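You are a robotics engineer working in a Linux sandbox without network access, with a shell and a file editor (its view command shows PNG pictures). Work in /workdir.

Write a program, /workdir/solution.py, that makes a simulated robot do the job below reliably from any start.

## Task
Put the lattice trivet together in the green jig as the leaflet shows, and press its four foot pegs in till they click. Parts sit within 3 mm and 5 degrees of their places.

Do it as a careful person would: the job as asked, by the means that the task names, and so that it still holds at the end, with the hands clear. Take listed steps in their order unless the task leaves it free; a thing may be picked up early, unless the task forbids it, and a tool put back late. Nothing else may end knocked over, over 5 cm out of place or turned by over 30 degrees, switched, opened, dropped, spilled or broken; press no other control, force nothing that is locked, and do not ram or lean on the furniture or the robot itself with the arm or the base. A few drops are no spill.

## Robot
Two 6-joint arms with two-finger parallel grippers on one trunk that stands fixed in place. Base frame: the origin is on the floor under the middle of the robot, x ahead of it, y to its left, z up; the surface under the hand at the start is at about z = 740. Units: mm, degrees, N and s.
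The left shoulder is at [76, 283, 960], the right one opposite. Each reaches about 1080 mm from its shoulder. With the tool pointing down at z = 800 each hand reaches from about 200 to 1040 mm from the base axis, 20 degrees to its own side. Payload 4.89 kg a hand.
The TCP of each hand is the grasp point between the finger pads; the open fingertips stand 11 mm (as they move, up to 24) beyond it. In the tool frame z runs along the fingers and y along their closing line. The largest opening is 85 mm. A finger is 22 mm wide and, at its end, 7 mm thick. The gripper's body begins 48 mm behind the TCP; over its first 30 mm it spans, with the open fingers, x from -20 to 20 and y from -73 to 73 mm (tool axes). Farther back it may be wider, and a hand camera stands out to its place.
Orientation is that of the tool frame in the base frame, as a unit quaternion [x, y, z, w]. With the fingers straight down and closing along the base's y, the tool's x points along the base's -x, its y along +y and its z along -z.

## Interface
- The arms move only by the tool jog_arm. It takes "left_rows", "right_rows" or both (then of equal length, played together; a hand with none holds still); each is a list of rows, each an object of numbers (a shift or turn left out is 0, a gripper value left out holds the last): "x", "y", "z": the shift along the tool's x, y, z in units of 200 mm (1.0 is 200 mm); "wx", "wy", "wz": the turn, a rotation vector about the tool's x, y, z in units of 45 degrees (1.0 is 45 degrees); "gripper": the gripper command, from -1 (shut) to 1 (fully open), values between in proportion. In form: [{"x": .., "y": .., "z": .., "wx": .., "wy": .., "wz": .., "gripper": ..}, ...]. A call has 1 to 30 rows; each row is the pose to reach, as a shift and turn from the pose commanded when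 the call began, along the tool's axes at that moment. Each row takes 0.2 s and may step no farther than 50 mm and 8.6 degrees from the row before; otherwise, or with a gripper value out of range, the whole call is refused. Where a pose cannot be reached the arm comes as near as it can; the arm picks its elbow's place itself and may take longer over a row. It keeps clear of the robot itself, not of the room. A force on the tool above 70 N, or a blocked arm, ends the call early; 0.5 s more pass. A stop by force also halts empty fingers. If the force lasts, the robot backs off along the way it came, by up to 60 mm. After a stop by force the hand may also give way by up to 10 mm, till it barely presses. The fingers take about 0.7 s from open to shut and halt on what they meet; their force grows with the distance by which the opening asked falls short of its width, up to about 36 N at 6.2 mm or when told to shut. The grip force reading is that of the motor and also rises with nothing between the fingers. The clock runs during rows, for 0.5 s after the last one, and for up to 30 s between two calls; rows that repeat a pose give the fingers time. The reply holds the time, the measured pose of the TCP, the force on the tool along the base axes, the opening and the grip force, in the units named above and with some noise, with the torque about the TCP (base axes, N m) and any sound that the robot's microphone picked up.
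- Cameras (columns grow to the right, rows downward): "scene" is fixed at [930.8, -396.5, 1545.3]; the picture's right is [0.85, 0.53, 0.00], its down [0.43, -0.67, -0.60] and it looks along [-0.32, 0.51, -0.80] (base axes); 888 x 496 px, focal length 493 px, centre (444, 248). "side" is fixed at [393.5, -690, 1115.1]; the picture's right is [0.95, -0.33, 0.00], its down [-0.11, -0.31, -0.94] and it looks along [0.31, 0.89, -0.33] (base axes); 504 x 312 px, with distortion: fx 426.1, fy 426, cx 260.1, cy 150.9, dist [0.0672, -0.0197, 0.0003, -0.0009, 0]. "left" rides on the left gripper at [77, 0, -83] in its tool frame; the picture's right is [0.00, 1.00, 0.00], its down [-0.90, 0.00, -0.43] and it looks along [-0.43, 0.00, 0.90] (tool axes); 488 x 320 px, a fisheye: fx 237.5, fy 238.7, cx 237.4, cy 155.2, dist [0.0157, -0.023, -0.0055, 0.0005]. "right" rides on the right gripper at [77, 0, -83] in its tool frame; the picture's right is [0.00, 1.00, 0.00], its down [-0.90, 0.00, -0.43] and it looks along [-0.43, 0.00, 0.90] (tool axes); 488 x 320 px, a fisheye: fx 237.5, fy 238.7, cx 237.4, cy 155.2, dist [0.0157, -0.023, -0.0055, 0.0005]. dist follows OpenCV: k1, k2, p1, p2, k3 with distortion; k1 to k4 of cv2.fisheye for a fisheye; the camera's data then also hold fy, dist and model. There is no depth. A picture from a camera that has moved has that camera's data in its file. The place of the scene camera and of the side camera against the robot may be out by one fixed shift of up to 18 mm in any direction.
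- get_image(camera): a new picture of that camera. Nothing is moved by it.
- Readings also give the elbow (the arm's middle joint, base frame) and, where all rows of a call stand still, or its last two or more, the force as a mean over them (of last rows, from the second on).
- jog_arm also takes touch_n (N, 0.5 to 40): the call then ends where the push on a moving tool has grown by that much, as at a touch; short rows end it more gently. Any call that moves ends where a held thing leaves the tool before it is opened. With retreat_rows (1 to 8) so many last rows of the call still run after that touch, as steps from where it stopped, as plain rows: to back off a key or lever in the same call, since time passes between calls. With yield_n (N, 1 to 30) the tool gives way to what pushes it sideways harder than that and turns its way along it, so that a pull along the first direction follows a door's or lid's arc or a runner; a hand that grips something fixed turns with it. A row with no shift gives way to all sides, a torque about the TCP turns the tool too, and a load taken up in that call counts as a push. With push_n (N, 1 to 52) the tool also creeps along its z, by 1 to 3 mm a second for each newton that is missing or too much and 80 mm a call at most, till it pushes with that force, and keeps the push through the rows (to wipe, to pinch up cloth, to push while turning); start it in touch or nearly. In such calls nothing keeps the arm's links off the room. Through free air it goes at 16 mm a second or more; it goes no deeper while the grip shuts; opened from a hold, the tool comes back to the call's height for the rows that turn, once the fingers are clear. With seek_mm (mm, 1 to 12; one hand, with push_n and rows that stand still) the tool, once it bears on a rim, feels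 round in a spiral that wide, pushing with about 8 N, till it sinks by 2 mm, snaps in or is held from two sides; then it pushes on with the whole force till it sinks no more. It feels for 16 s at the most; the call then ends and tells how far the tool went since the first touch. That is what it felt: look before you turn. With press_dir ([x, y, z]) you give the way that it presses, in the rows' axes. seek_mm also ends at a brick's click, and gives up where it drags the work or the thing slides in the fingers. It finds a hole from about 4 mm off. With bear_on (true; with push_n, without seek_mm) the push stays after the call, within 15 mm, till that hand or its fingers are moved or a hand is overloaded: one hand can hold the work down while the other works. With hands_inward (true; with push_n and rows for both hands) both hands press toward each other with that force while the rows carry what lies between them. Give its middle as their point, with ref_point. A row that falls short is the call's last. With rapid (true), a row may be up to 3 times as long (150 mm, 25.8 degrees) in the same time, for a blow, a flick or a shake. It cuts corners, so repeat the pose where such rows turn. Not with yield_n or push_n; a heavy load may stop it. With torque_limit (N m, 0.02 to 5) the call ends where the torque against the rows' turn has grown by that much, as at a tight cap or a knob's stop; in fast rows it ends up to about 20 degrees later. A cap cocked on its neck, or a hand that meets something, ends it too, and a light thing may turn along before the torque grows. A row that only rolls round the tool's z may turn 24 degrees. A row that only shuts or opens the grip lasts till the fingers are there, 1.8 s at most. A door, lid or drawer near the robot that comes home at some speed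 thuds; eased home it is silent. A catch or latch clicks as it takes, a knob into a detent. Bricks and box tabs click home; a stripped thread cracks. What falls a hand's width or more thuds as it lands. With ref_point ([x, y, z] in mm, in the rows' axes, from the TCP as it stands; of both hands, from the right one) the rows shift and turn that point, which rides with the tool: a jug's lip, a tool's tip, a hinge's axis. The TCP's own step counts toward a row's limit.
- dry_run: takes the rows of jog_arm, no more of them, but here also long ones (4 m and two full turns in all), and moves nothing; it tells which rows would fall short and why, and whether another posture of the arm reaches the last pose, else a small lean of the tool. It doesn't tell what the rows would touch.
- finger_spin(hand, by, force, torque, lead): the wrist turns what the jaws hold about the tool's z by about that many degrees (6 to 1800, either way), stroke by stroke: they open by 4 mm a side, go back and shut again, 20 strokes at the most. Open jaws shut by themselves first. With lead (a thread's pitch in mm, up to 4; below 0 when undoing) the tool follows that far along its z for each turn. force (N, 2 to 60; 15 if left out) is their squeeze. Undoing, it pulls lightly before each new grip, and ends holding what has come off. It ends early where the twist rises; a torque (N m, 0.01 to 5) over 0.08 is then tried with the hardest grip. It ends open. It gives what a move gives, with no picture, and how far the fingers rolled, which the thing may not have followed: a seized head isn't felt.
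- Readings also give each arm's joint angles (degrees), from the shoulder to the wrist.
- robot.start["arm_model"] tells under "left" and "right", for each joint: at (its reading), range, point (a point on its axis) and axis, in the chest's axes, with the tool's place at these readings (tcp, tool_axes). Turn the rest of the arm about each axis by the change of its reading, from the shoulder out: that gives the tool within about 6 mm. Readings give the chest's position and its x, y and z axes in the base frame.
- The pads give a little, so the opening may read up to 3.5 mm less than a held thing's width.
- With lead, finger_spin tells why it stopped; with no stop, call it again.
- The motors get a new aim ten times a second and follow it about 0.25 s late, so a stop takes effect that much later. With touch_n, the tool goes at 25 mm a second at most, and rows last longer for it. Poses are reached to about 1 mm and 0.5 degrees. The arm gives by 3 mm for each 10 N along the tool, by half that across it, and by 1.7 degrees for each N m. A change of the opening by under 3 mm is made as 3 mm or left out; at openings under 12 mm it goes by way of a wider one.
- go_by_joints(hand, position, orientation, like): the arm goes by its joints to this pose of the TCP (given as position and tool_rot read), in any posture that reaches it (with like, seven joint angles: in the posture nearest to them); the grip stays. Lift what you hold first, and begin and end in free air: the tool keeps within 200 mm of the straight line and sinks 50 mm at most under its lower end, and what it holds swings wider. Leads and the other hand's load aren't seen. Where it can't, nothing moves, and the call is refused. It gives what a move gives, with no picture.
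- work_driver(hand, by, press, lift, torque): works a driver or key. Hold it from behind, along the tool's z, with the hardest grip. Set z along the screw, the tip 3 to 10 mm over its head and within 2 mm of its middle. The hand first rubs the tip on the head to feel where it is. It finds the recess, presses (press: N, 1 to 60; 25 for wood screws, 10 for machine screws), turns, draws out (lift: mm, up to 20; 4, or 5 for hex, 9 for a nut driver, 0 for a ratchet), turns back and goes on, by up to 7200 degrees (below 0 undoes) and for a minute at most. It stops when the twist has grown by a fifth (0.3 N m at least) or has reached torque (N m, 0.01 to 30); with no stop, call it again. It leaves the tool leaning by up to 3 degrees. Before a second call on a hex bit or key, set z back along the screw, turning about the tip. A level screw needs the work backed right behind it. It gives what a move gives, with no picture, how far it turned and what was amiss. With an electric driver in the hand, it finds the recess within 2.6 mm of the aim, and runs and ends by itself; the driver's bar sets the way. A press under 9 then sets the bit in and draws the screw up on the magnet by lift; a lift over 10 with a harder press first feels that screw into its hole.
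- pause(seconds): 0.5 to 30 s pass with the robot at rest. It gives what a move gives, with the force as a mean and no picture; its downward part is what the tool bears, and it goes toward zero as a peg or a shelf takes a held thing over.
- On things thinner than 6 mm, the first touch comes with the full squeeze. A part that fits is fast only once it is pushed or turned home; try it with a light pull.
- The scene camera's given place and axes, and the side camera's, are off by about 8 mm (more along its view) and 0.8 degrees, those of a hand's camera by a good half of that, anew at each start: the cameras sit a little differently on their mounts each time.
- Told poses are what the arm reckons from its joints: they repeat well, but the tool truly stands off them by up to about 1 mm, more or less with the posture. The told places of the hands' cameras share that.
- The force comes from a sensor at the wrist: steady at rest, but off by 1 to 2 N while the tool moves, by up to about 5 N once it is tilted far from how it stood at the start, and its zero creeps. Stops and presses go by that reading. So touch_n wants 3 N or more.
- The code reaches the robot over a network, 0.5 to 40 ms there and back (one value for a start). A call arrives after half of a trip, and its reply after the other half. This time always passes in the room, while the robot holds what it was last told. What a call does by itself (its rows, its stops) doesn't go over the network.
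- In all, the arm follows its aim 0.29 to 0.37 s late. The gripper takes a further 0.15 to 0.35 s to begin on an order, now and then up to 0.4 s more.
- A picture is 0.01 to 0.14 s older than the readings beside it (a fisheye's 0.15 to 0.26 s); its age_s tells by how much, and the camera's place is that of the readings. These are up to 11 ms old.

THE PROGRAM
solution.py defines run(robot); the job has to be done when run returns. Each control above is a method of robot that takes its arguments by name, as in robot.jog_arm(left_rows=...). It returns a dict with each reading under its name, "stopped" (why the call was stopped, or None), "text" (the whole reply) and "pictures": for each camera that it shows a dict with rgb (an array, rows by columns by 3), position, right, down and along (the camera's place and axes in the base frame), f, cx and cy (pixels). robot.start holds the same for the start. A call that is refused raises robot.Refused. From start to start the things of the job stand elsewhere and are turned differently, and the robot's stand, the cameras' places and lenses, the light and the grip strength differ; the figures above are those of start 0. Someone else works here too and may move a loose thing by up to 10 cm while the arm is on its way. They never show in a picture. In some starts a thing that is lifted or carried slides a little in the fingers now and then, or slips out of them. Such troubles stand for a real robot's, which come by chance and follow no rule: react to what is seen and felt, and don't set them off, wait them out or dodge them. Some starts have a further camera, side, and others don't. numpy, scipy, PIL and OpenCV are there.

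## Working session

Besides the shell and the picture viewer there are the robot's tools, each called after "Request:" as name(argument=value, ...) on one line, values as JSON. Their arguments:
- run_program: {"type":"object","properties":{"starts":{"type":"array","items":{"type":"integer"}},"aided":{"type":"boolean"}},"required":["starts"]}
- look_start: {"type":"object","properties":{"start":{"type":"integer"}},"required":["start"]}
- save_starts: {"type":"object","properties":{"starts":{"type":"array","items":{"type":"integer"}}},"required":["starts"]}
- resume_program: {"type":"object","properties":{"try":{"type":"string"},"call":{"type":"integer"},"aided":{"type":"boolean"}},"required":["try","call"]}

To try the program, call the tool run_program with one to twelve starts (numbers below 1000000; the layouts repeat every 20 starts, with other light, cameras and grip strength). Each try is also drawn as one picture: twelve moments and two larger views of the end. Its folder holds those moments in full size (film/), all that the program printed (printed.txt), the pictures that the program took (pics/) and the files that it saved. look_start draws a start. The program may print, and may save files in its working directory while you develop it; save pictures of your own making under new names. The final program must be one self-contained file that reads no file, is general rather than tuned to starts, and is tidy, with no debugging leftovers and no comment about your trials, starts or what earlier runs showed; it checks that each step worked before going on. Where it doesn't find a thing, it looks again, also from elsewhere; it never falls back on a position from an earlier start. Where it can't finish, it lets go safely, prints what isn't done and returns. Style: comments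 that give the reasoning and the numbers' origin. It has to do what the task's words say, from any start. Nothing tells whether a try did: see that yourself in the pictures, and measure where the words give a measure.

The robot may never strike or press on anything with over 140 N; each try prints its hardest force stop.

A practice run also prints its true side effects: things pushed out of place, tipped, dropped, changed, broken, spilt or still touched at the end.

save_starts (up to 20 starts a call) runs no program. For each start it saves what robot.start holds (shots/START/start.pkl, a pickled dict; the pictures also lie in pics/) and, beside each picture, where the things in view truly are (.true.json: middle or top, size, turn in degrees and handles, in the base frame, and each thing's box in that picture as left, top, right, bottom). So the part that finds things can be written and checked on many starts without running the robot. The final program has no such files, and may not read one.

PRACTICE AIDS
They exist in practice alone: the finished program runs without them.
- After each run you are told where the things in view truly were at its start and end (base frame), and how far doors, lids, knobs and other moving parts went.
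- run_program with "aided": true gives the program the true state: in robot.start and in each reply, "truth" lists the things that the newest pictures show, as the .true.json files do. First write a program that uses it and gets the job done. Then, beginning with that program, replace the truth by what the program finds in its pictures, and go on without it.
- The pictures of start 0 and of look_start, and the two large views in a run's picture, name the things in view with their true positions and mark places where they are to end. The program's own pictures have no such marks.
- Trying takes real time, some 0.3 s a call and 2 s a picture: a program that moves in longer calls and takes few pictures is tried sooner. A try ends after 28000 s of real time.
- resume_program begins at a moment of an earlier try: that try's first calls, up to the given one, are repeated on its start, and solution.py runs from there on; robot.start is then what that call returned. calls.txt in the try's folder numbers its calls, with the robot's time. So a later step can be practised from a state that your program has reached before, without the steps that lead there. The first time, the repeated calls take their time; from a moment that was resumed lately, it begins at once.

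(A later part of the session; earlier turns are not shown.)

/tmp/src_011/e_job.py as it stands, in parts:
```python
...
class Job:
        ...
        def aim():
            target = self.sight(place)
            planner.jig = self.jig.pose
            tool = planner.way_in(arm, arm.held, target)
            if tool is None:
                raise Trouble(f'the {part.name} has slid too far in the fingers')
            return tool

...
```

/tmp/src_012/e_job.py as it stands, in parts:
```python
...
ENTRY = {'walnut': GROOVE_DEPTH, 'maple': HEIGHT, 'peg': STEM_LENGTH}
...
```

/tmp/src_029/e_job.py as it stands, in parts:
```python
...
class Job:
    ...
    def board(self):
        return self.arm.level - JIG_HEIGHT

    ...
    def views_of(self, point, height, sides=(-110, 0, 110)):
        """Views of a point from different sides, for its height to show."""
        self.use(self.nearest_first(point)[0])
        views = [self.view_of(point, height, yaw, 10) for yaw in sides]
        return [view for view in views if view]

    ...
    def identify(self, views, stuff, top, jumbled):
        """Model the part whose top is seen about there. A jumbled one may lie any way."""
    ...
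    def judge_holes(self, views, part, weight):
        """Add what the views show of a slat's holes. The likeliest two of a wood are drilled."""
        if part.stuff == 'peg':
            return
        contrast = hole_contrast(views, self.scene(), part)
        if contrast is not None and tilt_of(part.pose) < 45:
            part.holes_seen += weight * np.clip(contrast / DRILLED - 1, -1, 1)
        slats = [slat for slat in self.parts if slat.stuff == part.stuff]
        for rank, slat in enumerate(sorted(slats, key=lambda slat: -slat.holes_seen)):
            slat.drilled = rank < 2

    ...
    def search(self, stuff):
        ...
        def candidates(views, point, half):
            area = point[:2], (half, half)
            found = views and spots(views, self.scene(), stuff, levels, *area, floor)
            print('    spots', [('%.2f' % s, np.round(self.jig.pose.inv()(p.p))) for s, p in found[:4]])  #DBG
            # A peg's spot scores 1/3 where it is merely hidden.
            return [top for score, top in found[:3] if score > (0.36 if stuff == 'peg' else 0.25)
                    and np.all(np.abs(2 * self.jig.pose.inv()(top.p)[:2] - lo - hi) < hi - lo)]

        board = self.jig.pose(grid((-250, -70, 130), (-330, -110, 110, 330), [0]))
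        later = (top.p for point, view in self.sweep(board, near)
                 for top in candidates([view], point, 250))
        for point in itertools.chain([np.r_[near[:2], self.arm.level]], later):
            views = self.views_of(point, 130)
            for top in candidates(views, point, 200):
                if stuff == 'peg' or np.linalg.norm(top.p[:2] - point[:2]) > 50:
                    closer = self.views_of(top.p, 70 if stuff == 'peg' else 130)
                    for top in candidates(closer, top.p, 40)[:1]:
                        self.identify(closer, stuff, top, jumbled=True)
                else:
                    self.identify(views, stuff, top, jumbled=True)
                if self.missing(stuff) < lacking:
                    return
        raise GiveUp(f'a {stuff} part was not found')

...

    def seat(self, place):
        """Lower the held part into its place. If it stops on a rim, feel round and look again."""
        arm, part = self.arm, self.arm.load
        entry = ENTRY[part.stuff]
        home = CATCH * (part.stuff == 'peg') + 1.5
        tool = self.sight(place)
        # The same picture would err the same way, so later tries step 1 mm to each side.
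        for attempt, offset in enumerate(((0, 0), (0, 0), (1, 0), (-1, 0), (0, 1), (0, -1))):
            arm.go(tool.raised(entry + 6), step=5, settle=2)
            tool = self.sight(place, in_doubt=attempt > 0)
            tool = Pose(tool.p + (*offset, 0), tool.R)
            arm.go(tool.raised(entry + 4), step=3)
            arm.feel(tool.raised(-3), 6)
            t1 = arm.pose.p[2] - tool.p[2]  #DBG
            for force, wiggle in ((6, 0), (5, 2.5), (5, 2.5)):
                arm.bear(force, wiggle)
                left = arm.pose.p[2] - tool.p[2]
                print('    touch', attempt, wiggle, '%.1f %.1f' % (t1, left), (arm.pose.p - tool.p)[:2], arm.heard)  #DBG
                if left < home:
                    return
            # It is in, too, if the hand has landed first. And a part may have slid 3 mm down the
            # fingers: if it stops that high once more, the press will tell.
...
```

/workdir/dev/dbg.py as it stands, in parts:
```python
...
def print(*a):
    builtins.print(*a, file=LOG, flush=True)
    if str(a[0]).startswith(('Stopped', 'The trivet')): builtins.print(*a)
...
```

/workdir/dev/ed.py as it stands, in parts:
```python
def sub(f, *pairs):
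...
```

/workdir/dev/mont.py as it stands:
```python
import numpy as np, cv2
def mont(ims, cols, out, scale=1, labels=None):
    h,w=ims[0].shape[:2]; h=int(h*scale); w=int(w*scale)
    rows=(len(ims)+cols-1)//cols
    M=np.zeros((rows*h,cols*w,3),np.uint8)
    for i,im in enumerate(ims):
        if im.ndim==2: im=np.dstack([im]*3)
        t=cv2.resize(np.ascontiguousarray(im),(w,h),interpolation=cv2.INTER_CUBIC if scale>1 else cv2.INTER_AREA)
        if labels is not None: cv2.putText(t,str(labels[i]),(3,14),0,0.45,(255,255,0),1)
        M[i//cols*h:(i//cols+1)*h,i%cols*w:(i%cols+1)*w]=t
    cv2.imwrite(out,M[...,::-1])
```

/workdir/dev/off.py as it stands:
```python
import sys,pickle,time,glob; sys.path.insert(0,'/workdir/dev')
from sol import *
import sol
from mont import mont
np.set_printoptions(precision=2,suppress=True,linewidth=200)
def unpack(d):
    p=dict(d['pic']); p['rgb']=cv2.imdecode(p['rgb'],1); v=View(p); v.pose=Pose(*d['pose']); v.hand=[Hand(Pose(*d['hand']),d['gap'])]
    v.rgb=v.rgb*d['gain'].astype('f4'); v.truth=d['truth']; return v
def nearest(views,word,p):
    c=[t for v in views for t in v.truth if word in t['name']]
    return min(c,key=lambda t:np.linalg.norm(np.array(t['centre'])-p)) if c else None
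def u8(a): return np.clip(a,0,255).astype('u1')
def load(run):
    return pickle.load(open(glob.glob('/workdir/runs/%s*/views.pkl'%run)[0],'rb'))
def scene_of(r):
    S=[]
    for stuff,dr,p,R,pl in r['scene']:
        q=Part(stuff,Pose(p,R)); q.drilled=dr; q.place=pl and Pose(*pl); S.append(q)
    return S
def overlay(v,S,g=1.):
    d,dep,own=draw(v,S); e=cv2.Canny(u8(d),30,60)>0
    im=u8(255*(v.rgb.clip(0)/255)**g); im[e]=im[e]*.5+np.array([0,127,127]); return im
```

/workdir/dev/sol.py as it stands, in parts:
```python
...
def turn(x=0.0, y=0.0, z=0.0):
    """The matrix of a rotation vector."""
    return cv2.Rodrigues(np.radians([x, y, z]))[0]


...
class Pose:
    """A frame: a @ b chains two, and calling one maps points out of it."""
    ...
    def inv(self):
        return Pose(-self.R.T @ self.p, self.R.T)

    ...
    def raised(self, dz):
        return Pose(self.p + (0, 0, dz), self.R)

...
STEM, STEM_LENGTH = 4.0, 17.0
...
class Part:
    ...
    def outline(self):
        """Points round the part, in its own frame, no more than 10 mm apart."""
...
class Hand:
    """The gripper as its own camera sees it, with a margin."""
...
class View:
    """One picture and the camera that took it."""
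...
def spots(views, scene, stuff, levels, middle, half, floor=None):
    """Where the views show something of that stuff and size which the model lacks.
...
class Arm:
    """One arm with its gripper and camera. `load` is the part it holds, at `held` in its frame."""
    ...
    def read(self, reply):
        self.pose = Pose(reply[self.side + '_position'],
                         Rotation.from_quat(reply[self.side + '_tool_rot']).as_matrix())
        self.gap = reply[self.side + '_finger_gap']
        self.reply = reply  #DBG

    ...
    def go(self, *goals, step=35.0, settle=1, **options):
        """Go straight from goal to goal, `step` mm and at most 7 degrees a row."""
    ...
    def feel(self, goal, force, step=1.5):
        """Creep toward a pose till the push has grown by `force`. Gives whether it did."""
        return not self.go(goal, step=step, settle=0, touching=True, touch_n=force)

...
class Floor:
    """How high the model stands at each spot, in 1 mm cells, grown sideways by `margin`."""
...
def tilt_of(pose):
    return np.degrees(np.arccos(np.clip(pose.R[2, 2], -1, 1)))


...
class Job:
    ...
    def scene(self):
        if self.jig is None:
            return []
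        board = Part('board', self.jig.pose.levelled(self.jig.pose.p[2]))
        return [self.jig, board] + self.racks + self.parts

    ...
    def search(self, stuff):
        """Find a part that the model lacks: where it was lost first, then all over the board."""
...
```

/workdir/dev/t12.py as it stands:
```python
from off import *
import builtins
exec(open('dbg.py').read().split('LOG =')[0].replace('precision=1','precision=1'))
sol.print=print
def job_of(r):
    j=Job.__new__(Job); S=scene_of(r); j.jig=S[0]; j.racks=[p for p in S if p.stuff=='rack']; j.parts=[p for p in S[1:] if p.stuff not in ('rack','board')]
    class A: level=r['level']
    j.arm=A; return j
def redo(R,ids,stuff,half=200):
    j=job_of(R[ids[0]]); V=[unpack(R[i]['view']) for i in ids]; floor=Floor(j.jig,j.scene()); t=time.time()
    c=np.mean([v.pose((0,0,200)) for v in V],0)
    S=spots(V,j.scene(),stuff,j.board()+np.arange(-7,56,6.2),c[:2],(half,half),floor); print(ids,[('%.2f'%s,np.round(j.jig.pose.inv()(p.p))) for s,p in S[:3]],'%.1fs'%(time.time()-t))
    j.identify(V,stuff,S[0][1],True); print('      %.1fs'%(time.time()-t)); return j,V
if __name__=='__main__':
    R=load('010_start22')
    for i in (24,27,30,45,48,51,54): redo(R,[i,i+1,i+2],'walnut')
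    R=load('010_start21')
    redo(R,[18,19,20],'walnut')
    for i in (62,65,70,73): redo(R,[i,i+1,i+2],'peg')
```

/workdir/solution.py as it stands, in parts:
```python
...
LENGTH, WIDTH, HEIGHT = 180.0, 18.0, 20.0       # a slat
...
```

```bash
cd /workdir/dev; cat > replay.py <<'E'
# replay.py RUN START LASTPIC : feeds a final build's saved pictures to the current sources
from off import *
import json,os,builtins
run,start,last=sys.argv[1],sys.argv[2],int(sys.argv[3])
D='/workdir/runs/%s_start%s/pics/'%(run,start)
pics=[f[:-4] for f in sorted(os.listdir(D)) if f.endswith('.png') and not f.startswith('000')]
class Robot:
    start=pickle.load(open('/workdir/shots/%s/start.pkl'%start,'rb'))
    class Refused(Exception): pass
Job.say=lambda self,part,views:'@%s tilt %.0f'%(np.round(self.jig.pose.inv()(part.pose.p)),tilt_of(part.pose))
job=Job(Robot)
cam0={a.side:a.camera for a in job.arms}
def play(self,poses,gap=None,**o):
    self.aim=self.pose=poses[-1]
    if gap is not None: self.gap=gap or 18
    self.heard=''; return True
VIEWS={}
def look(self):
    name=pics.pop(0)
    if int(name[:3])>last:
        raise SystemExit
    assert name.endswith(self.side),name
    p=json.load(open(D+name+'.json')); p['rgb']=cv2.imread(D+name+'.png')[...,::-1]
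    v=View(p); pose=v.pose@cam0[self.side].inv(); print('        [%s] off %.0f'%(name,np.linalg.norm(pose.p-self.pose.p)))
    self.pose=pose; v.pose=pose@self.camera; v.hand=[Hand(pose,self.gap)]; v.truth=None
    if self.load: self.load.pose=pose@self.held
    VIEWS[int(name[:3])]=(v,copy.deepcopy(job.scene())); return v
Arm.play=play; Arm.look=look
Job.seat=lambda self,place:(self.look(),self.look())
Job.press_slat=lambda self,place:0
try: job.run()
except SystemExit: pass
pickle.dump((VIEWS,job.arm.level),open('/tmp/replay.pkl','wb'))
E
sleep 20; ls /workdir/shots/209; OMP_NUM_THREADS=1 python3 replay.py 029 209 149 2>&1 | grep -v "locate\|route" | cut -c1-200 | tail -n +28
```

```text
pics
start.pkl
    identify maple 0.79 843/1229 @[ -63. -245.   -3.] tilt 0 roll -0 1.148706747949585
    identify maple 0.92 2011/3491 @[  49. -245.   -3.] tilt 1 roll 1 1.12387230409855
    identify peg 0.94 75/182 @[155. -25.  10.] tilt 7 roll 5 False
    identify peg 0.85 80/182 @[154. -75.  10.] tilt 2 roll 2 False
== drilled walnut slat [-69.   0.] time 0.0
        [050_left] off 1
    pick -978/2562 left [-90.45  -0.    -0.  ] [ 0.  0. 22.] 36 moved [-2.35 -2.13 -0.   -0.    0.   -2.72] 0.03 @[ -8. 247.  -4.] tilt 0
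the drilled walnut slat is not where it was; trying again
        [054_left] off 1
      jig [ 0.78  0.19 -0.26 -0.04 -0.04 -0.  ] 1.00
        [057_left] off 1
        [060_left] off 1
        [062_left] off 1
        [065_left] off 1
    spots [('0.72', array([-25., 305.,   5.])), ('0.43', array([-47., 289.,  30.])), ('0.15', array([179., 239.,  24.])), ('0.14', array([ 47., 113.,   5.]))]
        [069_left] off 1
        [072_left] off 1
        [074_left] off 0
    spots [('0.31', array([-23., 271.,   5.])), ('0.22', array([-49., 283.,  30.]))]
    identify walnut 0.53 1033/3450 @[-25. 295.  -2.] tilt 1 roll 1 0.07294421419485093
== drilled walnut slat [-69.   0.] time 0.0
        [077_left] off 1
    pick 678/2579 left [87.76 -0.    0.  ] [ 0.  0. 22.] 36 moved [-0.06 -0.14  0.    0.    0.   -0.05] 0.73 @[ 49. 245.  -3.] tilt 0
    grip 18.0 [-0. -0. 22.] force 0.0
        [083_left] off 1
        [085_left] off 4
== drilled walnut slat [69.  0.] time 0.0
        [105_left] off 74
    pick 407/2305 left [92.72  0.    0.  ] [19.17  0.   22.  ] 36 moved [ 2.86  1.17  0.   -0.    0.   -0.11] 0.18 @[-24. 292.  -2.] tilt 0
    grip 18.0 [-19.17  -0.    22.  ] force 0.0
        [108_left] off 146
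        [111_left] off 351
== plain walnut slat [-23.   0.] time 0.0
        [113_left] off 132
    pick 1774/3686 left [90.82 -0.    0.  ] [ 0.  0. 22.] 36 moved [ 0.15 -0.01 -0.   -0.   -0.    0.02] 0.97 @[-63. 245.  -3.] tilt 0
    grip 18.0 [-0. -0. 22.] force 0.0
        [115_left] off 313
        [118_left] off 102
== plain walnut slat [23.  0.] time 0.0
        [121_left] off 292
    pick 2150/2992 left [89.28  0.   -0.  ] [ 0.  0. 22.] 36 moved [ 0.02 -0.46 -0.    0.    0.   -0.07] 0.99 @[105. 245.  -3.] tilt 0
    grip 18.0 [ 0. -0. 22.] force 0.0
        [123_left] off 296
        [126_left] off 80
== plain maple slat [ 0. 23.] time 0.0
        [128_left] off 513
    pick 1/4 left [90.82 -0.    0.  ] [ 0.  0. 22.] 36 moved [0. 0. 0. 0. 0. 0.] 0.00 @[  -8. -245.   -2.] tilt 0
the plain maple slat is not where it was; trying again
        [130_left] off 192
      jig [0.11 0.18 0.04 0.02 0.01 0.04] 1.00
Traceback (most recent call last):
  File "/workdir/dev/replay.py", line 31, in <module>
    try: job.run()
         ~~~~~~~^^
  File "/workdir/dev/sol.py", line 1155, in run
    self.start_over()
    ~~~~~~~~~~~~~~~^^
  File "/workdir/dev/sol.py", line 1788, in start_over
    self.check_loose(self.views_of(part.pose.p, 130, sides=[0]))
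                     ~~~~~~~~~~~~~^^^^^^^^^^^^^^^^^^^^^^^^^^^^^
  File "/workdir/dev/sol.py", line 1259, in views_of
    views = [self.view_of(point, height, yaw, 10) for yaw in sides]
             ~~~~~~~~~~~~^^^^^^^^^^^^^^^^^^^^^^^^
  File "/workdir/dev/sol.py", line 1253, in view_of
    return self.look()
           ~~~~~~~~~^^
  File "/workdir/dev/sol.py", line 1208, in look
    arm, view = self.arm, self.arm.look()
                          ~~~~~~~~~~~~~^^
  File "/workdir/dev/replay.py", line 22, in look
    assert name.endswith(self.side),name
           ~~~~~~~~~~~~~^^^^^^^^^^^
AssertionError: 133_left
```

```bash
cd /workdir/dev; for f in ibench.py ebench.py episodes.py sbench.py; do echo "--- $f"; cat $f | cut -c1-220; done; cd ..; grep -h -A6 "^    spots" runs/0{16,17,18,19,28}_start*/log.txt | grep -v view | awk '/spots/{n++; s[n]=$0; next} /identify (walnut|maple)/{ if(n>=2) print substr(s[n],1,60), substr($0,1,100); n=0; next} /identify|==/{n=0}' | head -30
```

```text
--- ibench.py
from ebench import *
TOP={o['name']:o for t in 'abcd' for o in pickle.load(open('/tmp/spots_%s.pkl'%t,'rb'))}
def ident(e):
    o=TOP[e['name']]
    if o['top'] is None or o['far']>60 or (e['stuff']=='peg' and 0): return None
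    j,V=prep(e); n=len(j.parts); got={}
    fb=sol.fit_best
    def spy(views,scene,part,*a,**k):
        s=fb(views,scene,part,*a,**k); got.update(s=s,part=part); return s
    sol.fit_best=spy; t0=time.time()
    j.identify(V,e['stuff'],Pose(o['top'][:3],turn(*o['top'][3:])),True); sol.fit_best=fb
    p=got['part']; t=e['truth']; me=p.pose.p-(p.pose.R[:,2]*8.5 if p.stuff=='peg' else 0); sh,dr=agreement(V,j.scene(),p)
    return dict(name=e['name'],stuff=p.stuff,ok=len(j.parts)>n,s=got['s'],ag=sh/max(dr,1),err=me-t['centre'],tilt=tilt_of(p.pose),tt=t.get('tilt',0),t=time.time()-t0,at=o['at'],pose=p.pose.vector())
def show(out):
    bad=0
    for o in out:
        if not o['ok'] or np.linalg.norm(o['err'])>3.5 or abs(o['tilt']-o['tt'])>7:
            bad+=1; print(o['name'],o['stuff'],'ok' if o['ok'] else 'REJECTED','s %.2f ag %.2f'%(o['s'],o['ag']),o['at'],'err',o['err'],'tilt %.0f true %d'%(o['tilt'],o['tt']))
    print(bad,'of',len(out),'mean time %.1f'%np.mean([o['t'] for o in out]))
if __name__=='__main__':
    cv2.setNumThreads(1)
    sel=[e for e in E if e['stuff'] in sys.argv[2:] or e['name'] in sys.argv[2:]]
    with mp.Pool(2) as P: out=[o for o in P.map(ident,sel,1) if o]
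    pickle.dump(out,open('/tmp/ident_%s.pkl'%sys.argv[1],'wb')); show(out)
--- ebench.py
from t12 import *
sol.print=lambda *a:None
import multiprocessing as mp
E=pickle.load(open('/tmp/episodes.pkl','rb'))
def prep(e):
    j=job_of(e['recs'][0]); j.lost=[]; V=[unpack(r['view']) for r in e['recs']]; return j,V
def spot(e):
    j,V=prep(e); floor=Floor(j.jig,j.scene()); c=np.mean([v.pose((0,0,215)) for v in V],0); t=e['truth']
    S=spots(V,j.scene(),e['stuff'],j.board()+np.arange(-7,56,6.2),c[:2],(200,200),floor)
    def ok(p):
        d=p.inv()(t['centre'])
        return np.hypot(*d[:2])<16 if e['stuff']=='peg' else abs(d[0])<40 and abs(d[1])<14 and abs(wrap(p.yaw()-t['yaw'],180))<12
    k=[i for i,(s,p) in enumerate(S) if ok(p)]
    return dict(name=e['name'],stuff=e['stuff'],rank=k[0] if k else 9,true=S[k[0]][0] if k else 0,false=max([s for s,p in S if not ok(p)]+[0]),top=S[k[0]][1].vector() if k else None,
                at=np.round(j.jig.pose.inv()(t['centre'])),tilt=t.get('tilt'),fat=[np.round(j.jig.pose.inv()(p.p)) for s,p in S if not ok(p)][:1],far=np.linalg.norm(c[:2]-t['centre'][:2]))
if __name__=='__main__':
    cv2.setNumThreads(1)
    sel=[e for e in E if e['stuff'] in sys.argv[2:]]
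    with mp.Pool(2) as P: out=P.map(spot,sel,1)
    pickle.dump(out,open('/tmp/spots_%s.pkl'%sys.argv[1],'wb'))
    for o in out:
        if o['rank']>0 or o['true']<.36: print(o['name'],o['stuff'],'rank',o['rank'],'true %.2f false %.2f'%(o['true'],o['false']),o['at'],'tilt',o['tilt'],o['fat'],'far %.0f'%o['far'])
    for s in sys.argv[2:]: print(s,'true',np.percentile([o['true'] for o in out if o['stuff']==s],[5,25,50]),'false',np.percentile([o['false'] for o in out if o['stuff']==s],[50,75,95]))
--- episodes.py
from off import *
import re,os
E=[]
for d in sorted(glob.glob('/workdir/runs/01[0-9]_start*')+glob.glob('/workdir/runs/02[0-9]_start*')):
    if not os.path.exists(d+'/views.pkl') or not os.path.exists(d+'/log.txt'): continue
    R=pickle.load(open(d+'/views.pkl','rb')); ids=[]; fresh=False; seen=[]
    for line in open(d+'/log.txt'):
        m=re.search(r'\[view (\d+)\]',line)
        if m: ids.append(int(m.group(1))); continue
        if 'trying again' in line: fresh=True; ids=[]
        elif line.startswith('      jig'): ids=[]
        elif line.startswith('    spots') and fresh and ids:
            fresh=False; r=R[ids[0]]
            if not r['view']['truth']: continue
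            S=scene_of(r); cnt={s:sum(p.stuff==s for p in S) for s in ENTRY}; stuff=[s for s in ENTRY if cnt[s]<4]
            if len(stuff)!=1 or cnt[stuff[0]]!=3: continue
            stuff=stuff[0]; T={tuple(np.round(t['centre'])):t for i in ids for t in R[i]['view']['truth'] if stuff in t['name'] and ('slat' in t['name'] or 'peg' in t['name'])}
            mine=[p.pose.p-(p.pose.R[:,2]*8.5 if stuff=='peg' else 0) for p in S if p.stuff==stuff]
            T=[t for t in T.values() if min(np.linalg.norm(m-t['centre']) for m in mine)>6]
            if not T: continue
            t=max(T,key=lambda t:min(np.linalg.norm(m-t['centre']) for m in mine))
            if any(np.linalg.norm(np.subtract(t['centre'],c))<3 and abs(t.get('tilt',0)-k)<8 for c,k in seen): continue
            seen.append((t['centre'],t.get('tilt',0)))
            E.append(dict(name=os.path.basename(d)+':%d'%ids[0],stuff=stuff,truth=t,recs=[R[i] for i in ids]))
pickle.dump(E,open('/tmp/episodes.pkl','wb')); print(len(E),{s:sum(e['stuff']==s for e in E) for s in ENTRY}); print(E[0]['truth'])
--- sbench.py
from t12 import *
import re,os,multiprocessing as mp
sol.print=lambda *a:None
def one(d):
    if not os.path.exists(d+'/views.pkl') or not os.path.exists(d+'/log.txt'): return []
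    R=pickle.load(open(d+'/views.pkl','rb')); groups=[]; cur=None
    for line in open(d+'/log.txt'):
        m=re.search(r'\[view (\d+)\]',line)
        if line.startswith('calib'): cur=[]; groups.append(cur)
        elif m and cur is not None and len(cur)<3: cur.append(int(m.group(1)))
        elif not m: cur=None
    out=[]
    for ids in groups:
        if not ids: continue
        j=job_of(R[ids[0]]); V=[unpack(R[i]['view']) for i in ids]; side=1 if R[ids[0]]['side']=='left' else -1
        last=job_of(R[min(groups[-1][-1]+1,len(R)-1)])
        mid=j.jig.pose((np.mean(BOARD_X),side*BOARD_Y[1]/2,0))[:2]
        for stuff,h in (('maple',HEIGHT),):
            T=[p.pose.p for p in last.parts if p.stuff==stuff]; tr=[];fa=[]
            for s,top in spots(V,j.scene(),stuff,[j.board()+h],mid,(260,260)):
                x,y,_=j.jig.pose.inv()(top.p)
                if not(BOARD_X[0]<x<BOARD_X[1] and side*y>0): continue
                (tr if T and min(np.linalg.norm(t[:2]-top.p[:2]) for t in T)<12 else fa).append((round(float(s),2),int(x),int(y)))
            out.append('%s %d true %s false %s'%(os.path.basename(d),side,[t[0] for t in tr],[f for f in fa if f[0]>.28]))
    return out
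if __name__=='__main__':
    cv2.setNumThreads(1)
    with mp.Pool(2) as P:
        for o in P.imap(one,sorted(sum([glob.glob('/workdir/runs/%s_start*'%r) for r in sys.argv[1:]],[])),1):
            for l in o:
                if 'true [] false []' not in l: print(l,flush=True)
    spots [('0.31', array([ 200., -109.,   24.])), ('0.27',      identify maple 0.10 407/2693 @[ 200. -109.   16.] tilt 12 err [135.9  92.2   2. ] tt 39 roll -12
    spots [('0.26', array([231.,  28.,   5.])), ('0.17', arr     identify maple 0.12 1578/3139 @[239.  29. -15.] tilt 14 err [238.8   6.8 -19.6] tt 0 roll -11 -0
    spots [('0.25', array([228.,  10.,  -1.])), ('0.18', arr     identify maple 0.16 1138/3197 @[233.  12. -12.] tilt 17 err [233.   -9.6 -16.4] tt 0 roll -17 0.
    spots [('0.26', array([ 225., -158.,   -7.])), ('0.19',      identify maple 0.12 598/2942 @[ 229. -155.  -17.] tilt 15 err [165.   46.4 -31.3] tt 39 roll -9 
    spots [('0.25', array([ 225., -160.,   -7.])), ('0.19',      identify maple 0.11 518/2990 @[ 232. -157.  -18.] tilt 152 err [167.7  43.8 -32.2] tt 39 roll 15
    spots [('0.26', array([232., -97.,  11.])), ('0.24', arr     identify maple 0.21 1083/2590 @[234. -96.   3.] tilt 47 err [170.2 104.9 -11.6] tt 39 roll 47 No
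    spots [('0.33', array([229., -55.,  24.])), ('0.28', arr     identify maple 0.10 1012/2612 @[231. -57.  14.] tilt 70 err [166.9 144.4  -0.4] tt 39 roll 70 No
    spots [('0.34', array([227., -57.,  24.])), ('0.28', arr     identify maple 0.11 857/2019 @[231. -58.  15.] tilt 44 err [166.8 143.6   0.7] tt 39 roll 44 Non
    spots [('0.26', array([224., 132.,  -7.])), ('0.23', arr     identify maple 0.11 536/2717 @[227. 134. -20.] tilt 12 err [225.7 112.6 -25.1] tt 0 roll 12 -0.1
    spots [('0.25', array([224., 102.,  24.])), ('0.22', arr     identify maple 0.12 851/3567 @[226. 102.  71.] tilt 56 err [224.8  80.   66.7] tt 0 roll 47 0.06
    spots [('0.29', array([217., -83.,  24.])), ('0.24', arr     identify maple 0.15 702/2977 @[213. -89.  15.] tilt 10 err [148.8 111.7   0. ] tt 39 roll -10 -0
    spots [('0.26', array([226.,  73.,  -7.])), ('0.24', arr     identify maple 0.14 1320/2984 @[238.  73. -21.] tilt 113 err [237.5  51.1 -26.2] tt 0 roll -113 
    spots [('0.48', array([231.,  88.,   5.])), ('0.34', arr     identify maple 0.33 2023/3492 @[246.  87. -24.] tilt 59 err [244.9  64.8 -28.8] tt 0 roll -59 0.
    spots [('0.26', array([226.,  74.,  -7.])), ('0.23', arr     identify maple 0.13 1218/3114 @[234.  74. -19.] tilt 20 err [233.3  52.1 -24.5] tt 0 roll -19 0.
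    spots [('0.24', array([239., -45.,  24.])), ('0.21', arr     identify maple 0.49 1746/2930 @[241.  67. -21.] tilt 127 err [239.8  45.7 -25.9] tt 0 roll -127 
    spots [('0.26', array([224., 132.,  -7.])), ('0.23', arr     identify maple 0.10 619/2597 @[228. 134. -21.] tilt 64 err [227.8 111.9 -26. ] tt 0 roll -64 -0.
    spots [('0.28', array([ 230., -106.,    5.])), ('0.20',      identify maple 0.46 1874/3218 @[247. -90. -28.] tilt 53 err [183.4 111.  -42.6] tt 39 roll 53 0.
    spots [('0.28', array([ 230., -114.,    5.])), ('0.19',      identify maple 0.39 1816/3279 @[ 247. -109.  -27.] tilt 53 err [183.2  91.6 -42.2] tt 39 roll 53
    spots [('0.28', array([ 230., -112.,    5.])), ('0.19',      identify maple 0.50 1723/3057 @[ 247. -107.  -27.] tilt 137 err [183.3  94.5 -41.4] tt 39 roll 1
    spots [('0.28', array([ 230., -126.,   12.])), ('0.18',      identify maple 0.45 1722/3084 @[ 247. -116.  -24.] tilt 138 err [183.1  85.3 -39.5] tt 39 roll 1
    spots [('0.27', array([ 230., -124.,   11.])), ('0.18',      identify maple 0.36 1344/3173 @[ 227. -128.   12.] tilt 24 err [163.5  73.   -2.7] tt 39 roll 24
    spots [('0.27', array([ 230., -124.,   11.])), ('0.18',      identify maple 0.42 1700/3064 @[ 246. -116.  -23.] tilt 138 err [182.2  84.8 -37.7] tt 39 roll 1
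    spots [('0.28', array([ 230., -125.,   12.])), ('0.18',      identify maple 0.39 1770/3142 @[ 247. -115.  -25.] tilt 49 err [183.   86.1 -39.7] tt 39 roll 49
    spots [('0.28', array([ 230., -132.,    5.])), ('0.20',      identify maple 0.52 1722/3090 @[ 247. -134.  -25.] tilt 137 err [182.9  67.2 -40.1] tt 39 roll 1
    spots [('0.37', array([ 240., -101.,   24.])), ('0.35',      identify maple 0.11 846/2519 @[237. -98.  82.] tilt 36 err [173.2 103.8  67. ] tt 39 roll 3 -0.0
    spots [('0.28', array([ 230., -126.,   12.])), ('0.18',      identify maple 0.28 1863/3427 @[ 234. -121.  -11.] tilt 158 err [170.7  80.7 -26.3] tt 39 roll -
    spots [('0.25', array([ 225., -156.,   -7.])), ('0.19',      identify maple 0.10 389/3017 @[ 226. -164.  -16.] tilt 15 err [162.2  37.7 -31. ] tt 39 roll -10
    spots [('0.25', array([ 223., -166.,  -13.])), ('0.19',      identify maple 0.09 282/3412 @[ 225. -166.   31.] tilt 54 err [161.1  35.6  16.4] tt 39 roll 51 
    spots [('0.27', array([237., -64.,  18.])), ('0.24', arr     identify maple 0.18 1209/3030 @[241. -65.   8.] tilt 26 err [177.5 136.4  -7.1] tt 39 roll -26 -
    spots []     identify maple 0.19 1526/3107 @[212. -34.  14.] tilt 142 err [212.2 -55.2   8.6] tt 0 roll 142 N
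```

```bash
cd /workdir/dev; cat ed.py; python3 - <<'E'
from ed import sub
sub('/workdir/src/e_job.py',
"""                    closer = self.views_of(top.p, 70 if stuff == 'peg' else 130)
                    for top in candidates(closer, top.p, 40)[:1]:
""",
"""                    # The area has to hold all of the part, with some of its surroundings.
                    height, half = (70, 40) if stuff == 'peg' else (130, LENGTH / 2 + 50)
                    closer = self.views_of(top.p, height)
                    for top in candidates(closer, top.p, half)[:1]:
""")
E
cp /workdir/solution.py /tmp/keep.py; ./build.sh; OMP_NUM_THREADS=1 python3 replay.py 029 209 76 2>&1 | grep -v "locate\|route" | cut -c1-200 | tail -n 9; cat sab.py
```

```text
def sub(f, *pairs):
    f='/workdir/src/'+f; s=open(f).read()
    for a,b in zip(pairs[::2],pairs[1::2]):
        if isinstance(a,tuple):
            assert s.count(a[0])==1,(f,a,s.count(a[0])); i=s.index(a[0]); j=s.index(a[1],i) if a[1] else len(s); s=s[:i]+b+s[j:]
        else:
            assert s.count(a)==1,(f,a,s.count(a)); s=s.replace(a,b)
    open(f,'w').write(s)
1800 solution.py
        [062_left] off 1
        [065_left] off 1
    spots [('0.72', array([-25., 305.,   5.])), ('0.43', array([-47., 289.,  30.])), ('0.15', array([179., 239.,  24.])), ('0.14', array([ 47., 113.,   5.]))]
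        [069_left] off 1
        [072_left] off 1
        [074_left] off 0
    spots [('0.31', array([-23., 271.,   5.])), ('0.22', array([-49., 283.,  30.]))]
    identify walnut 0.53 1033/3450 @[-25. 295.  -2.] tilt 1 roll 1 0.07294421419485093
== drilled walnut slat [-69.   0.] time 0.0


# ---- sabotage: drop things mid-carry
SAB = dict(rng=None, on=False, n=0, P={'walnut': 0.3, 'maple': 0.4, 'peg': 0.3}, MAX=6, TUMBLE=0.5)
_carry = Job.carry
def carry(self, goal):
    if SAB['rng'] is None: SAB['rng'] = np.random.default_rng(int(np.asarray(self.robot.start['pictures']['left']['rgb'], np.int64).sum()))
    SAB['on'] = SAB['n'] < SAB['MAX'] and SAB['rng'].random() < SAB['P'][self.arm.load.stuff]
    try: _carry(self, goal)
    finally: SAB['on'] = False
Job.carry = carry
_play = Arm.play
def play(self, poses, gap=None, touching=False, **options):
    if not SAB['on']: return _play(self, poses, gap, touching, **options)
    SAB['on'] = False; SAB['n'] += 1
    k = int(SAB['rng'].integers(2, max(len(poses) - 1, 3))); load = self.load
    _play(self, poses[:k])
    if load.stuff != 'peg' and SAB['rng'].random() < SAB['TUMBLE'] and self.aim.R[2, 2] < -0.9:
        slat = self.pose @ self.held; ang = SAB['rng'].uniform(35, 55)
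        opts = [(slat.turned(x=s * ang) @ self.held.inv()).raised(12) for s in (1, -1)]
        goal = min(opts, key=lambda t: np.linalg.norm(t.backed(300).p[:2] - (300, 0)))
        if self.reaches(goal): self.go(self.aim.raised(12), goal, step=15); print('    tumble')
        _play(self, [self.aim], gap=self.gap + 14, touching=True); self.gripped = 0
        self.load.pose = self.pose @ self.held; self.load = None
        self.go(self.aim.backed(40), step=20); print('    SABOTAGE', load.name, k, len(poses))
        raise Trouble('tumbled')
    _play(self, (poses[k:] + poses[-1:] * 3)[:3], gap=self.gap + 6, touching=True)
    print('    SABOTAGE', load.name, k, len(poses))
    _play(self, [self.aim], gap=0, touching=True)
    if self.load:
        self.load.pose = self.pose @ self.held; self.load = None
        raise Trouble('sabotage kept hold')
Arm.play = playTraceback (most recent call last):
  File "<stdin>", line 2, in <module>
  File "/workdir/dev/ed.py", line 2, in sub
    f='/workdir/src/'+f; s=open(f).read()
                           ~~~~^^^
FileNotFoundError: [Errno 2] No such file or directory: '/workdir/src//workdir/src/e_job.py'
```

```bash
cd /workdir; python3 - <<'E'
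import glob,re,numpy as np
for d in sorted(glob.glob('runs/01[2-9]_start*')+glob.glob('runs/02[0-9]_start*')):
    try: L=open(d+'/log.txt').read().split('\n')
    except: continue
    for i,l in enumerate(L):
        if 'is not where it was' in l:
            pk=[x for x in L[max(0,i-3):i] if 'pick' in x]
            nx=[x for x in L[i:i+30] if 'identify' in x][:1]
            if pk and nx:
                g=lambda s:np.array(re.search(r'@\[(.*?)\]',s).group(1).split(),float)
                e=re.search(r'err \[(.*?)\]',pk[-1]); 
                dd=g(nx[0])-g(pk[-1])
                if np.hypot(*dd[:2])>8: print(d[5:],l.split(' is')[0][4:],dd,'%.0f'%np.hypot(*dd[:2]),nx[0].split()[2:4],nx[0][nx[0].find('err'):][:26])
E
```

```text
012_start67 drilled walnut slat [-37.  58.   1.] 69 ['0.95', '1397/3440'] err [-0.2  0.2  0.1] tt 0 
012_start70 drilled walnut slat [-72.  28.   2.] 77 ['0.92', '749/3472'] err [-0.3  0.2  0.8] tt 0 
013_start74 plain maple slat [-27. -46.  -1.] 53 ['0.72', '1225/3168'] err [-1.1 -0.4 -1.2] tt 0 
013_start75 drilled maple slat [-10.  11.  -2.] 15 ['0.55', '1438/3218'] err [-0.2 -0.7 -1.2] tt 0 
013_start78 drilled walnut slat [ 3. 55.  0.] 55 ['0.91', '1348/3400'] err [-0.4  0.   0.1] tt 0 
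013_start78 plain walnut slat [-1.  9.  0.] 9 ['0.36', '1030/3377'] err [-0.4 14.5 -7.8] tt 0 
013_start78 plain walnut slat [-1.  8. -4.] 8 ['0.33', '744/3353'] err [ 0.3 23.2 -7.7] tt 0 
013_start82 drilled walnut slat [-98. -40.   0.] 106 ['0.79', '1131/3305'] err [-0.1 -0.5 -0.4] tt 0 
016_start115 plain walnut slat [62. 28.  0.] 68 ['0.66', '514/3422'] err [-3.  46.4  0.2] tt 0 
016_start116 plain walnut slat [60.  6. -1.] 60 ['0.32', '378/3321'] err [  1.2 -11.8   0. ] tt
016_start118 drilled walnut slat [ 6. 27.  0.] 28 ['0.47', '652/3278'] err [  1.  -30.9  -0.3] tt
016_start118 drilled walnut slat [-1. 39.  2.] 39 ['0.89', '1750/3447'] err [-0.4 -0.5  0.5] tt 0 
017_start124 plain walnut slat [80. 16.  1.] 82 ['0.89', '1715/3444'] err [ 0.1  0.2 -0.3] tt 0 
017_start131 drilled walnut slat [-53.  30.   1.] 61 ['0.41', '990/3331'] err [  0.  -21.5   0.2] tt
017_start138 drilled walnut slat [20. 57.  1.] 60 ['0.90', '780/3436'] err [ 0.2 -0.2  0.9] tt 0 
018_start141 plain walnut slat [-36.  39.   1.] 53 ['0.89', '1142/3479'] err [-0.1  0.7  1.9] tt 0 
018_start144 plain walnut slat [96.  5.  1.] 96 ['0.93', '1448/3479'] err [0.3 0.9 1.9] tt 0 rol
019_start158 plain maple slat [-17. -55.  -2.] 58 ['0.72', '1565/3231'] err [-0.5 -0.4 -1.2] tt 0 
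028_start1010 plain maple slat [21. 94.  0.] 96 ['0.69', '1362/3198'] err [-0.7 -0.1 -1.5] tt 0 
028_start1055 plain maple slat [ 17. -71.  -2.] 73 ['0.62', '1622/3131'] err [ -1.2 -11.4  -1.1] tt
028_start1092 plain maple slat [ 68. -23.  -1.] 72 ['0.64', '862/3271'] err [ 0.9 -0.1 -0.6] tt 0 
028_start1137 drilled walnut slat [-67. -20.   1.] 70 ['0.89', '1604/3415'] err [0.4 0.5 0.5] tt 0 rol
```

```bash
cd /workdir/dev; python3 - <<'E'
from ed import sub
sub('e_job.py',
"""                    closer = self.views_of(top.p, 70 if stuff == 'peg' else 130)
                    for top in candidates(closer, top.p, 40)[:1]:
""",
"""                    # The area has to hold all of the part, with some of its surroundings.
                    height, half = (70, 40) if stuff == 'peg' else (130, LENGTH / 2 + 50)
                    closer = self.views_of(top.p, height)
                    for top in candidates(closer, top.p, half)[:1]:
""")
E
./build.sh; OMP_NUM_THREADS=1 python3 replay.py 029 209 76 2>&1 | grep -v "locate\|route" | cut -c1-200 | tail -n 4
cat > cbench.py <<'E'
# second, closer look at slats: spots in the new area, then identify
from t12 import *
import re,os,multiprocessing as mp
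sol.print=lambda *a:None
def episodes():
    for d in sorted(glob.glob('/workdir/runs/01[2-9]_start*')+glob.glob('/workdir/runs/0[23][0-9]_start*')):
        if not os.path.exists(d+'/views.pkl') or not os.path.exists(d+'/log.txt'): continue
        L=open(d+'/log.txt').read().split('\n')
        for i,l in enumerate(L):
            if l.startswith('    identify') and 'peg' not in l and L[i-1].startswith('    spots'):
                k=i-2; ids=[]
                while '[view' in L[k]: ids.insert(0,int(re.search(r'\d+',L[k]).group())); k-=1
                if ids and L[k].startswith('    spots'):
                    m=re.search(r"\('([\d.]+)', array\(\[(.*?)\]",L[k])
                    if float(m.group(1))>.4: yield d,ids,l.split()[1],np.array(m.group(2).split(','),float)
def one(e):
    d,ids,stuff,at=e; R=pickle.load(open(d+'/views.pkl','rb')); j=job_of(R[ids[0]]); j.lost=[]; V=[unpack(R[i]['view']) for i in ids]
    if not V[0].truth or abs(at[0])>200: return None
    floor=Floor(j.jig,j.scene()); p=j.jig.pose(at); t=nearest(V,stuff+' slat',p)
    S=spots(V,j.scene(),stuff,j.board()+np.arange(-7,56,6.2),p[:2],(140,140),floor); n=len(j.parts)
    got={}; fb=sol.fit_best
    def spy(views,scene,part,*a,**k):
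        s=fb(views,scene,part,*a,**k); got.update(s=s,part=part); return s
    sol.fit_best=spy; j.identify(V,stuff,S[0][1],True); sol.fit_best=fb
    q=got['part']
    return '%s %s spot %.2f off %s | ok %s s %.2f err %s tilt %.0f/%s'%(d[14:],stuff,S[0][0],np.round(S[0][1].inv()(t['centre'])),len(j.parts)>n,got['s'],np.round(q.pose.p-t['centre'],1),tilt_of(q.pose),t.get('tilt'))
if __name__=='__main__':
    cv2.setNumThreads(1)
    with mp.Pool(2) as P:
        for o in P.imap(one,list(episodes()),1):
            if o: print(o,flush=True)
E
OMP_NUM_THREADS=1 timeout 560 python3 cbench.py
```

```text
1802 solution.py
        [074_left] off 0
    spots [('0.75', array([-25., 305.,   5.])), ('0.43', array([-51., 315.,  30.])), ('0.15', array([ 45., 219.,  36.]))]
    identify walnut 0.94 1511/3444 @[-26. 304.  -3.] tilt 1 roll 1 1.2987520825419552
== drilled walnut slat [-69.   0.] time 0.0Traceback (most recent call last):
  File "/workdir/dev/cbench.py", line 30, in <module>
    for o in P.imap(one,list(episodes()),1):
                        ~~~~^^^^^^^^^^^^
  File "/workdir/dev/cbench.py", line 15, in episodes
    if float(m.group(1))>.4: yield d,ids,l.split()[1],np.array(m.group(2).split(','),float)
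             ^^^^^^^
AttributeError: 'NoneType' object has no attribute 'group'
```

```bash
cd /workdir/dev; sed -i 's/if float(m.group(1))>.4/if m and float(m.group(1))>.4/' cbench.py; OMP_NUM_THREADS=1 timeout 570 python3 cbench.py
```

```text
012_start63 maple spot 0.92 off [ 2.  1. -7.] | ok True s 0.75 err [-0.4  0.9 -0.3] tilt 0/0
012_start67 walnut spot 0.73 off [ 0. -1. -8.] | ok True s 0.96 err [-0.3  0.2  0. ] tilt 0/0
012_start70 walnut spot 0.71 off [ 0.  1. -8.] | ok True s 0.89 err [-0.4  0.2  0.5] tilt 0/0
013_start73 maple spot 0.15 off [   3. -192.  -11.] | ok True s 0.37 err [201.   21.1 -26.4] tilt 179/0
013_start73 maple spot 0.15 off [  15. -201.  -19.] | ok True s 0.37 err [212.9  -9.9 -18.4] tilt 75/44
013_start73 maple spot 0.15 off [  21. -206.   -8.] | ok True s 0.27 err [207.5  47.5   1.1] tilt 72/36
013_start74 maple spot 0.98 off [-0. -2. -7.] | ok True s 0.74 err [-1.1 -0.2 -0.4] tilt 0/0
013_start75 maple spot 0.15 off [ -40. -221.    8.] | ok False s 0.33 err [215.4 -62.4 -16.6] tilt 151/54
013_start75 maple spot 0.15 off [ -36. -218.   26.] | ok False s 0.26 err [208.7 -12.4 -27.6] tilt 117/55
013_start75 maple spot 0.15 off [ -33. -220.    8.] | ok False s 0.35 err [214.7  -9.  -23.8] tilt 10/52
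013_start75 maple spot 0.15 off [ -39. -220.    8.] | ok False s 0.36 err [215.  -13.8 -23. ] tilt 12/53
013_start76 maple spot 0.77 off [ 0. -0. -9.] | ok True s 0.91 err [ 0.3 -0.7 -0. ] tilt 90/90
013_start78 walnut spot 0.66 off [ 2.  0. -8.] | ok True s 0.93 err [-0.4  0.   0.5] tilt 0/0
013_start78 walnut spot 0.71 off [23. -1.  4.] | ok True s 0.86 err [ 0.2 -0.3  0.5] tilt 0/0
013_start78 walnut spot 0.72 off [22.  1.  4.] | ok True s 0.84 err [ 0.4 -0.8  0.5] tilt 0/0
013_start78 walnut spot 0.73 off [23.  1.  4.] | ok True s 0.45 err [-0.1 -4.6 -7.3] tilt 173/0
013_start78 walnut spot 0.73 off [22. -0.  4.] | ok True s 0.84 err [ 0.4 -0.1  0.5] tilt 0/0
013_start78 walnut spot 0.72 off [23.  1.  4.] | ok True s 0.44 err [-0.3 -4.6 -7.9] tilt 173/0
013_start78 maple spot 0.15 off [-119. -103.  -32.] | ok False s 0.13 err [ 104.1 -121.5   26.4] tilt 34/0
013_start78 maple spot 0.53 off [ 2.  6. -1.] | ok True s 0.71 err [-0.7 -0.  -0.9] tilt 100/99
013_start82 walnut spot 0.73 off [ -2. 103.  -9.] | ok True s 0.84 err [-98.2 -29.4   0.9] tilt 0/90
013_start82 walnut spot 0.69 off [  37. -103.   11.] | ok True s 0.47 err [101.4  28.8 -19. ] tilt 145/0
013_start82 walnut spot 0.73 off [ -3. 103.  -9.] | ok True s 0.83 err [-98.2 -29.5   0.9] tilt 0/90
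013_start82 walnut spot 0.68 off [-0.  2. -8.] | ok True s 0.84 err [-0.2 -0.5 -0.1] tilt 0/0
016_start112 maple spot 0.77 off [ -1.  -1. -10.] | ok True s 0.94 err [ 0.8 -0.3  0.6] tilt 90/90
016_start112 maple spot 0.72 off [ -2.   2. -10.] | ok True s 0.80 err [ 0.6 -0.   0.3] tilt 89/90
016_start112 maple spot 0.25 off [-19.   7.  -8.] | ok True s 0.67 err [-4.7  0.8  0. ] tilt 88/90
016_start115 walnut spot 0.72 off [ 1.  1. -8.] | ok True s 0.96 err [-0.4  0.5  0.6] tilt 0/0
016_start115 walnut spot 0.38 off [ 7. -1. -0.] | ok True s 0.84 err [ 0.3 -0.1 -0.2] tilt 18/18
016_start116 walnut spot 0.76 off [ 1. -1. -8.] | ok True s 0.85 err [0.  0.1 0.1] tilt 0/0
016_start116 walnut spot 0.75 off [ 1.  0. -8.] | ok True s 0.84 err [ 0.1 -0.   0.1] tilt 0/0
016_start116 maple spot 0.15 off [  14. -228.  -20.] | ok False s 0.30 err [231.5  36.4  13.3] tilt 30/41
016_start116 maple spot 0.72 off [-1.  0. -8.] | ok True s 0.81 err [-0.4 -0.1  0.2] tilt 179/180
016_start117 maple spot 0.15 off [  -1. -226.   -2.] | ok False s 0.18 err [223.1  20.   12.6] tilt 3/36
016_start117 maple spot 0.15 off [  21. -215.   -0.] | ok False s 0.22 err [212.8  51.9  -6.7] tilt 12/90
016_start118 walnut spot 0.74 off [ 0. -1. -8.] | ok True s 0.91 err [-0.4 -0.5  0.3] tilt 0/0
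017_start124 walnut spot 0.70 off [ 2.  0. -8.] | ok True s 0.89 err [ 0.   0.2 -0. ] tilt 0/0
017_start126 maple spot 0.80 off [-2.  2. -7.] | ok True s 0.96 err [ 0.7  0.9 -1. ] tilt 33/35
017_start126 maple spot 0.79 off [ 4.  1. -7.] | ok True s 0.96 err [ 0.3  0.6 -1. ] tilt 34/36
017_start131 walnut spot 0.71 off [-2.  2. -9.] | ok True s 0.82 err [0.4 0.2 1.1] tilt 0/0
017_start131 maple spot 0.75 off [ -1.   2. -10.] | ok True s 0.93 err [ 0.6 -0.8  0.6] tilt 90/90
017_start138 walnut spot 0.74 off [-1. -0. -9.] | ok True s 0.90 err [ 0.2 -0.1  0.9] tilt 0/0
018_start141 walnut spot 0.74 off [ 0. -0. -9.] | ok True s 0.89 err [-0.1  0.7  1.3] tilt 0/0
018_start144 walnut spot 0.72 off [ 0. -1. -9.] | ok True s 0.92 err [0.3 0.9 1.6] tilt 0/0
018_start146 maple spot 0.94 off [-1.  2. -8.] | ok True s 0.57 err [0.2 0.3 0.4] tilt 0/0
018_start149 maple spot 0.72 off [-1.  1. -8.] | ok True s 0.93 err [ 0.2 -0.9 -0.3] tilt 180/180
018_start149 maple spot 0.74 off [ 1.  0. -9.] | ok True s 0.95 err [-0.5 -1.   0. ] tilt 91/90
018_start149 maple spot 0.74 off [ 0.  1. -8.] | ok True s 0.96 err [-0.1 -0.  -0.2] tilt 180/180
019_start150 maple spot 0.89 off [ 0.  2. -8.] | ok True s 0.70 err [-0.7  0.1  0.5] tilt 0/0
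019_start153 maple spot 0.75 off [ 0.  1. -9.] | ok True s 0.75 err [ 0.2 -0.7  0.5] tilt 180/180
019_start155 maple spot 0.45 off [ 6.  2. -8.] | ok True s 0.72 err [-0.6  0.2 -0.1] tilt 99/99
019_start155 maple spot 0.78 off [-1. -0. -8.] | ok True s 0.75 err [-0.4  0.6  0.2] tilt 0/0
019_start158 maple spot 0.98 off [-1. -2. -7.] | ok True s 0.69 err [-0.6 -0.5 -0.6] tilt 0/0
028_start1010 maple spot 0.90 off [ 0. -0. -7.] | ok True s 0.69 err [-0.8 -0.1 -0.8] tilt 0/0
028_start1055 maple spot 0.95 off [ 1.  1. -7.] | ok True s 0.68 err [-0.7  0.  -0.5] tilt 0/0
028_start1092 maple spot 0.73 off [-0. -2. -8.] | ok True s 0.63 err [ 1.  -0.1  0.7] tilt 0/0
028_start1137 walnut spot 0.74 off [ 0. -1. -9.] | ok True s 0.89 err [0.4 0.5 0.7] tilt 0/0
```

```bash
cd /workdir/dev; python3 - <<'E'
from ed import sub
sub('e_job.py',
"""    def seat(self, place):
""",
'''    def lower(self, tool):
        """Let the held part down toward a tool pose. Gives how far above that it touches."""
        arm = self.arm
        over = tool.raised(ENTRY[arm.load.stuff] + 4)
        arm.go(arm.aim.raised(max(over.p[2] - arm.aim.p[2], 0)), over, step=3)
        arm.feel(tool.raised(-3), 6)
        print('      lower %.1f' % (arm.pose.p[2] - tool.p[2]), (arm.pose.p - tool.p)[:2])  #DBG
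        return arm.pose.p[2] - tool.p[2]

    def find_hole(self, tool):
        """Set the held peg down here and all round till it sinks in, or else where it got lowest.

        Rubbing its flat tip over the rim would tip it in the fingers. Its bevel leads it
        in from about 1 mm off, so the spots are 2 mm apart.
        """
        ring = [Pose(tool.p + 2 * turn(z=angle)[:, 0], tool.R) for angle in range(0, 360, 60)]
        heights = {}
        for spot in [tool] + ring:
            heights[spot] = self.lower(spot)
            if heights[spot] < STEM_LENGTH - 4:     # past the bevel
                return
        self.lower(min(heights, key=heights.get))

    def seat(self, place):
''',
"""            arm.go(tool.raised(entry + 4), step=3)
            arm.feel(tool.raised(-3), 6)
            t1 =""",
"""            if part.stuff == 'peg':
                self.find_hole(tool)
            else:
                self.lower(tool)
            t1 =""")
E
cat > sab2.py <<'E'


# ---- sabotage: aim pegs off their holes, and shift loose slats in the model as if they were moved
SAB = dict(rng=None, off={}, moved=set())
def _rng(self):
    if SAB['rng'] is None: SAB['rng'] = np.random.default_rng(int(np.asarray(self.robot.start['pictures']['left']['rgb'], np.int64).sum()))
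    return SAB['rng']
_sight = Job.sight
def sight(self, place, in_doubt=False):
    tool = _sight(self, place, in_doubt); part = self.arm.load
    if part.stuff != 'peg': return tool
    if part not in SAB['off']:
        r = _rng(self); SAB['off'][part] = turn(z=r.uniform(0, 360))[:, 0] * r.uniform(1.3, 3.0); print('    SABOTAGE aim', SAB['off'][part])
    return Pose(tool.p + SAB['off'][part], tool.R)
Job.sight = sight
_pick = Job.pick
def pick(self, part, place):
    r = _rng(self)
    if part.stuff != 'peg' and part.stuff not in SAB['moved'] and r.random() < 0.5:
        for _ in range(200):
            pose = Pose(part.pose.p + turn(z=r.uniform(0, 360))[:, 0] * r.uniform(50, 100), turn(z=r.uniform(-8, 8)) @ part.pose.R)
            floor = Floor(self.jig, [p for p in self.scene() if p is not part], margin=6)
            if floor(pose(part.outline())).max() < floor.board + 1 and abs(floor(pose.p) - floor.board) < 1:
                SAB['moved'].add(part.stuff); print('    SABOTAGE move', pose.p - part.pose.p); part.pose = pose; break
    _pick(self, part, place)
Job.pick = pick
E
./build.sh dev/dbg.py dev/sab2.py; awk 'length>100 && !/#DBG$/' ../src/*.py
```

```text
1907 solution.py
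```

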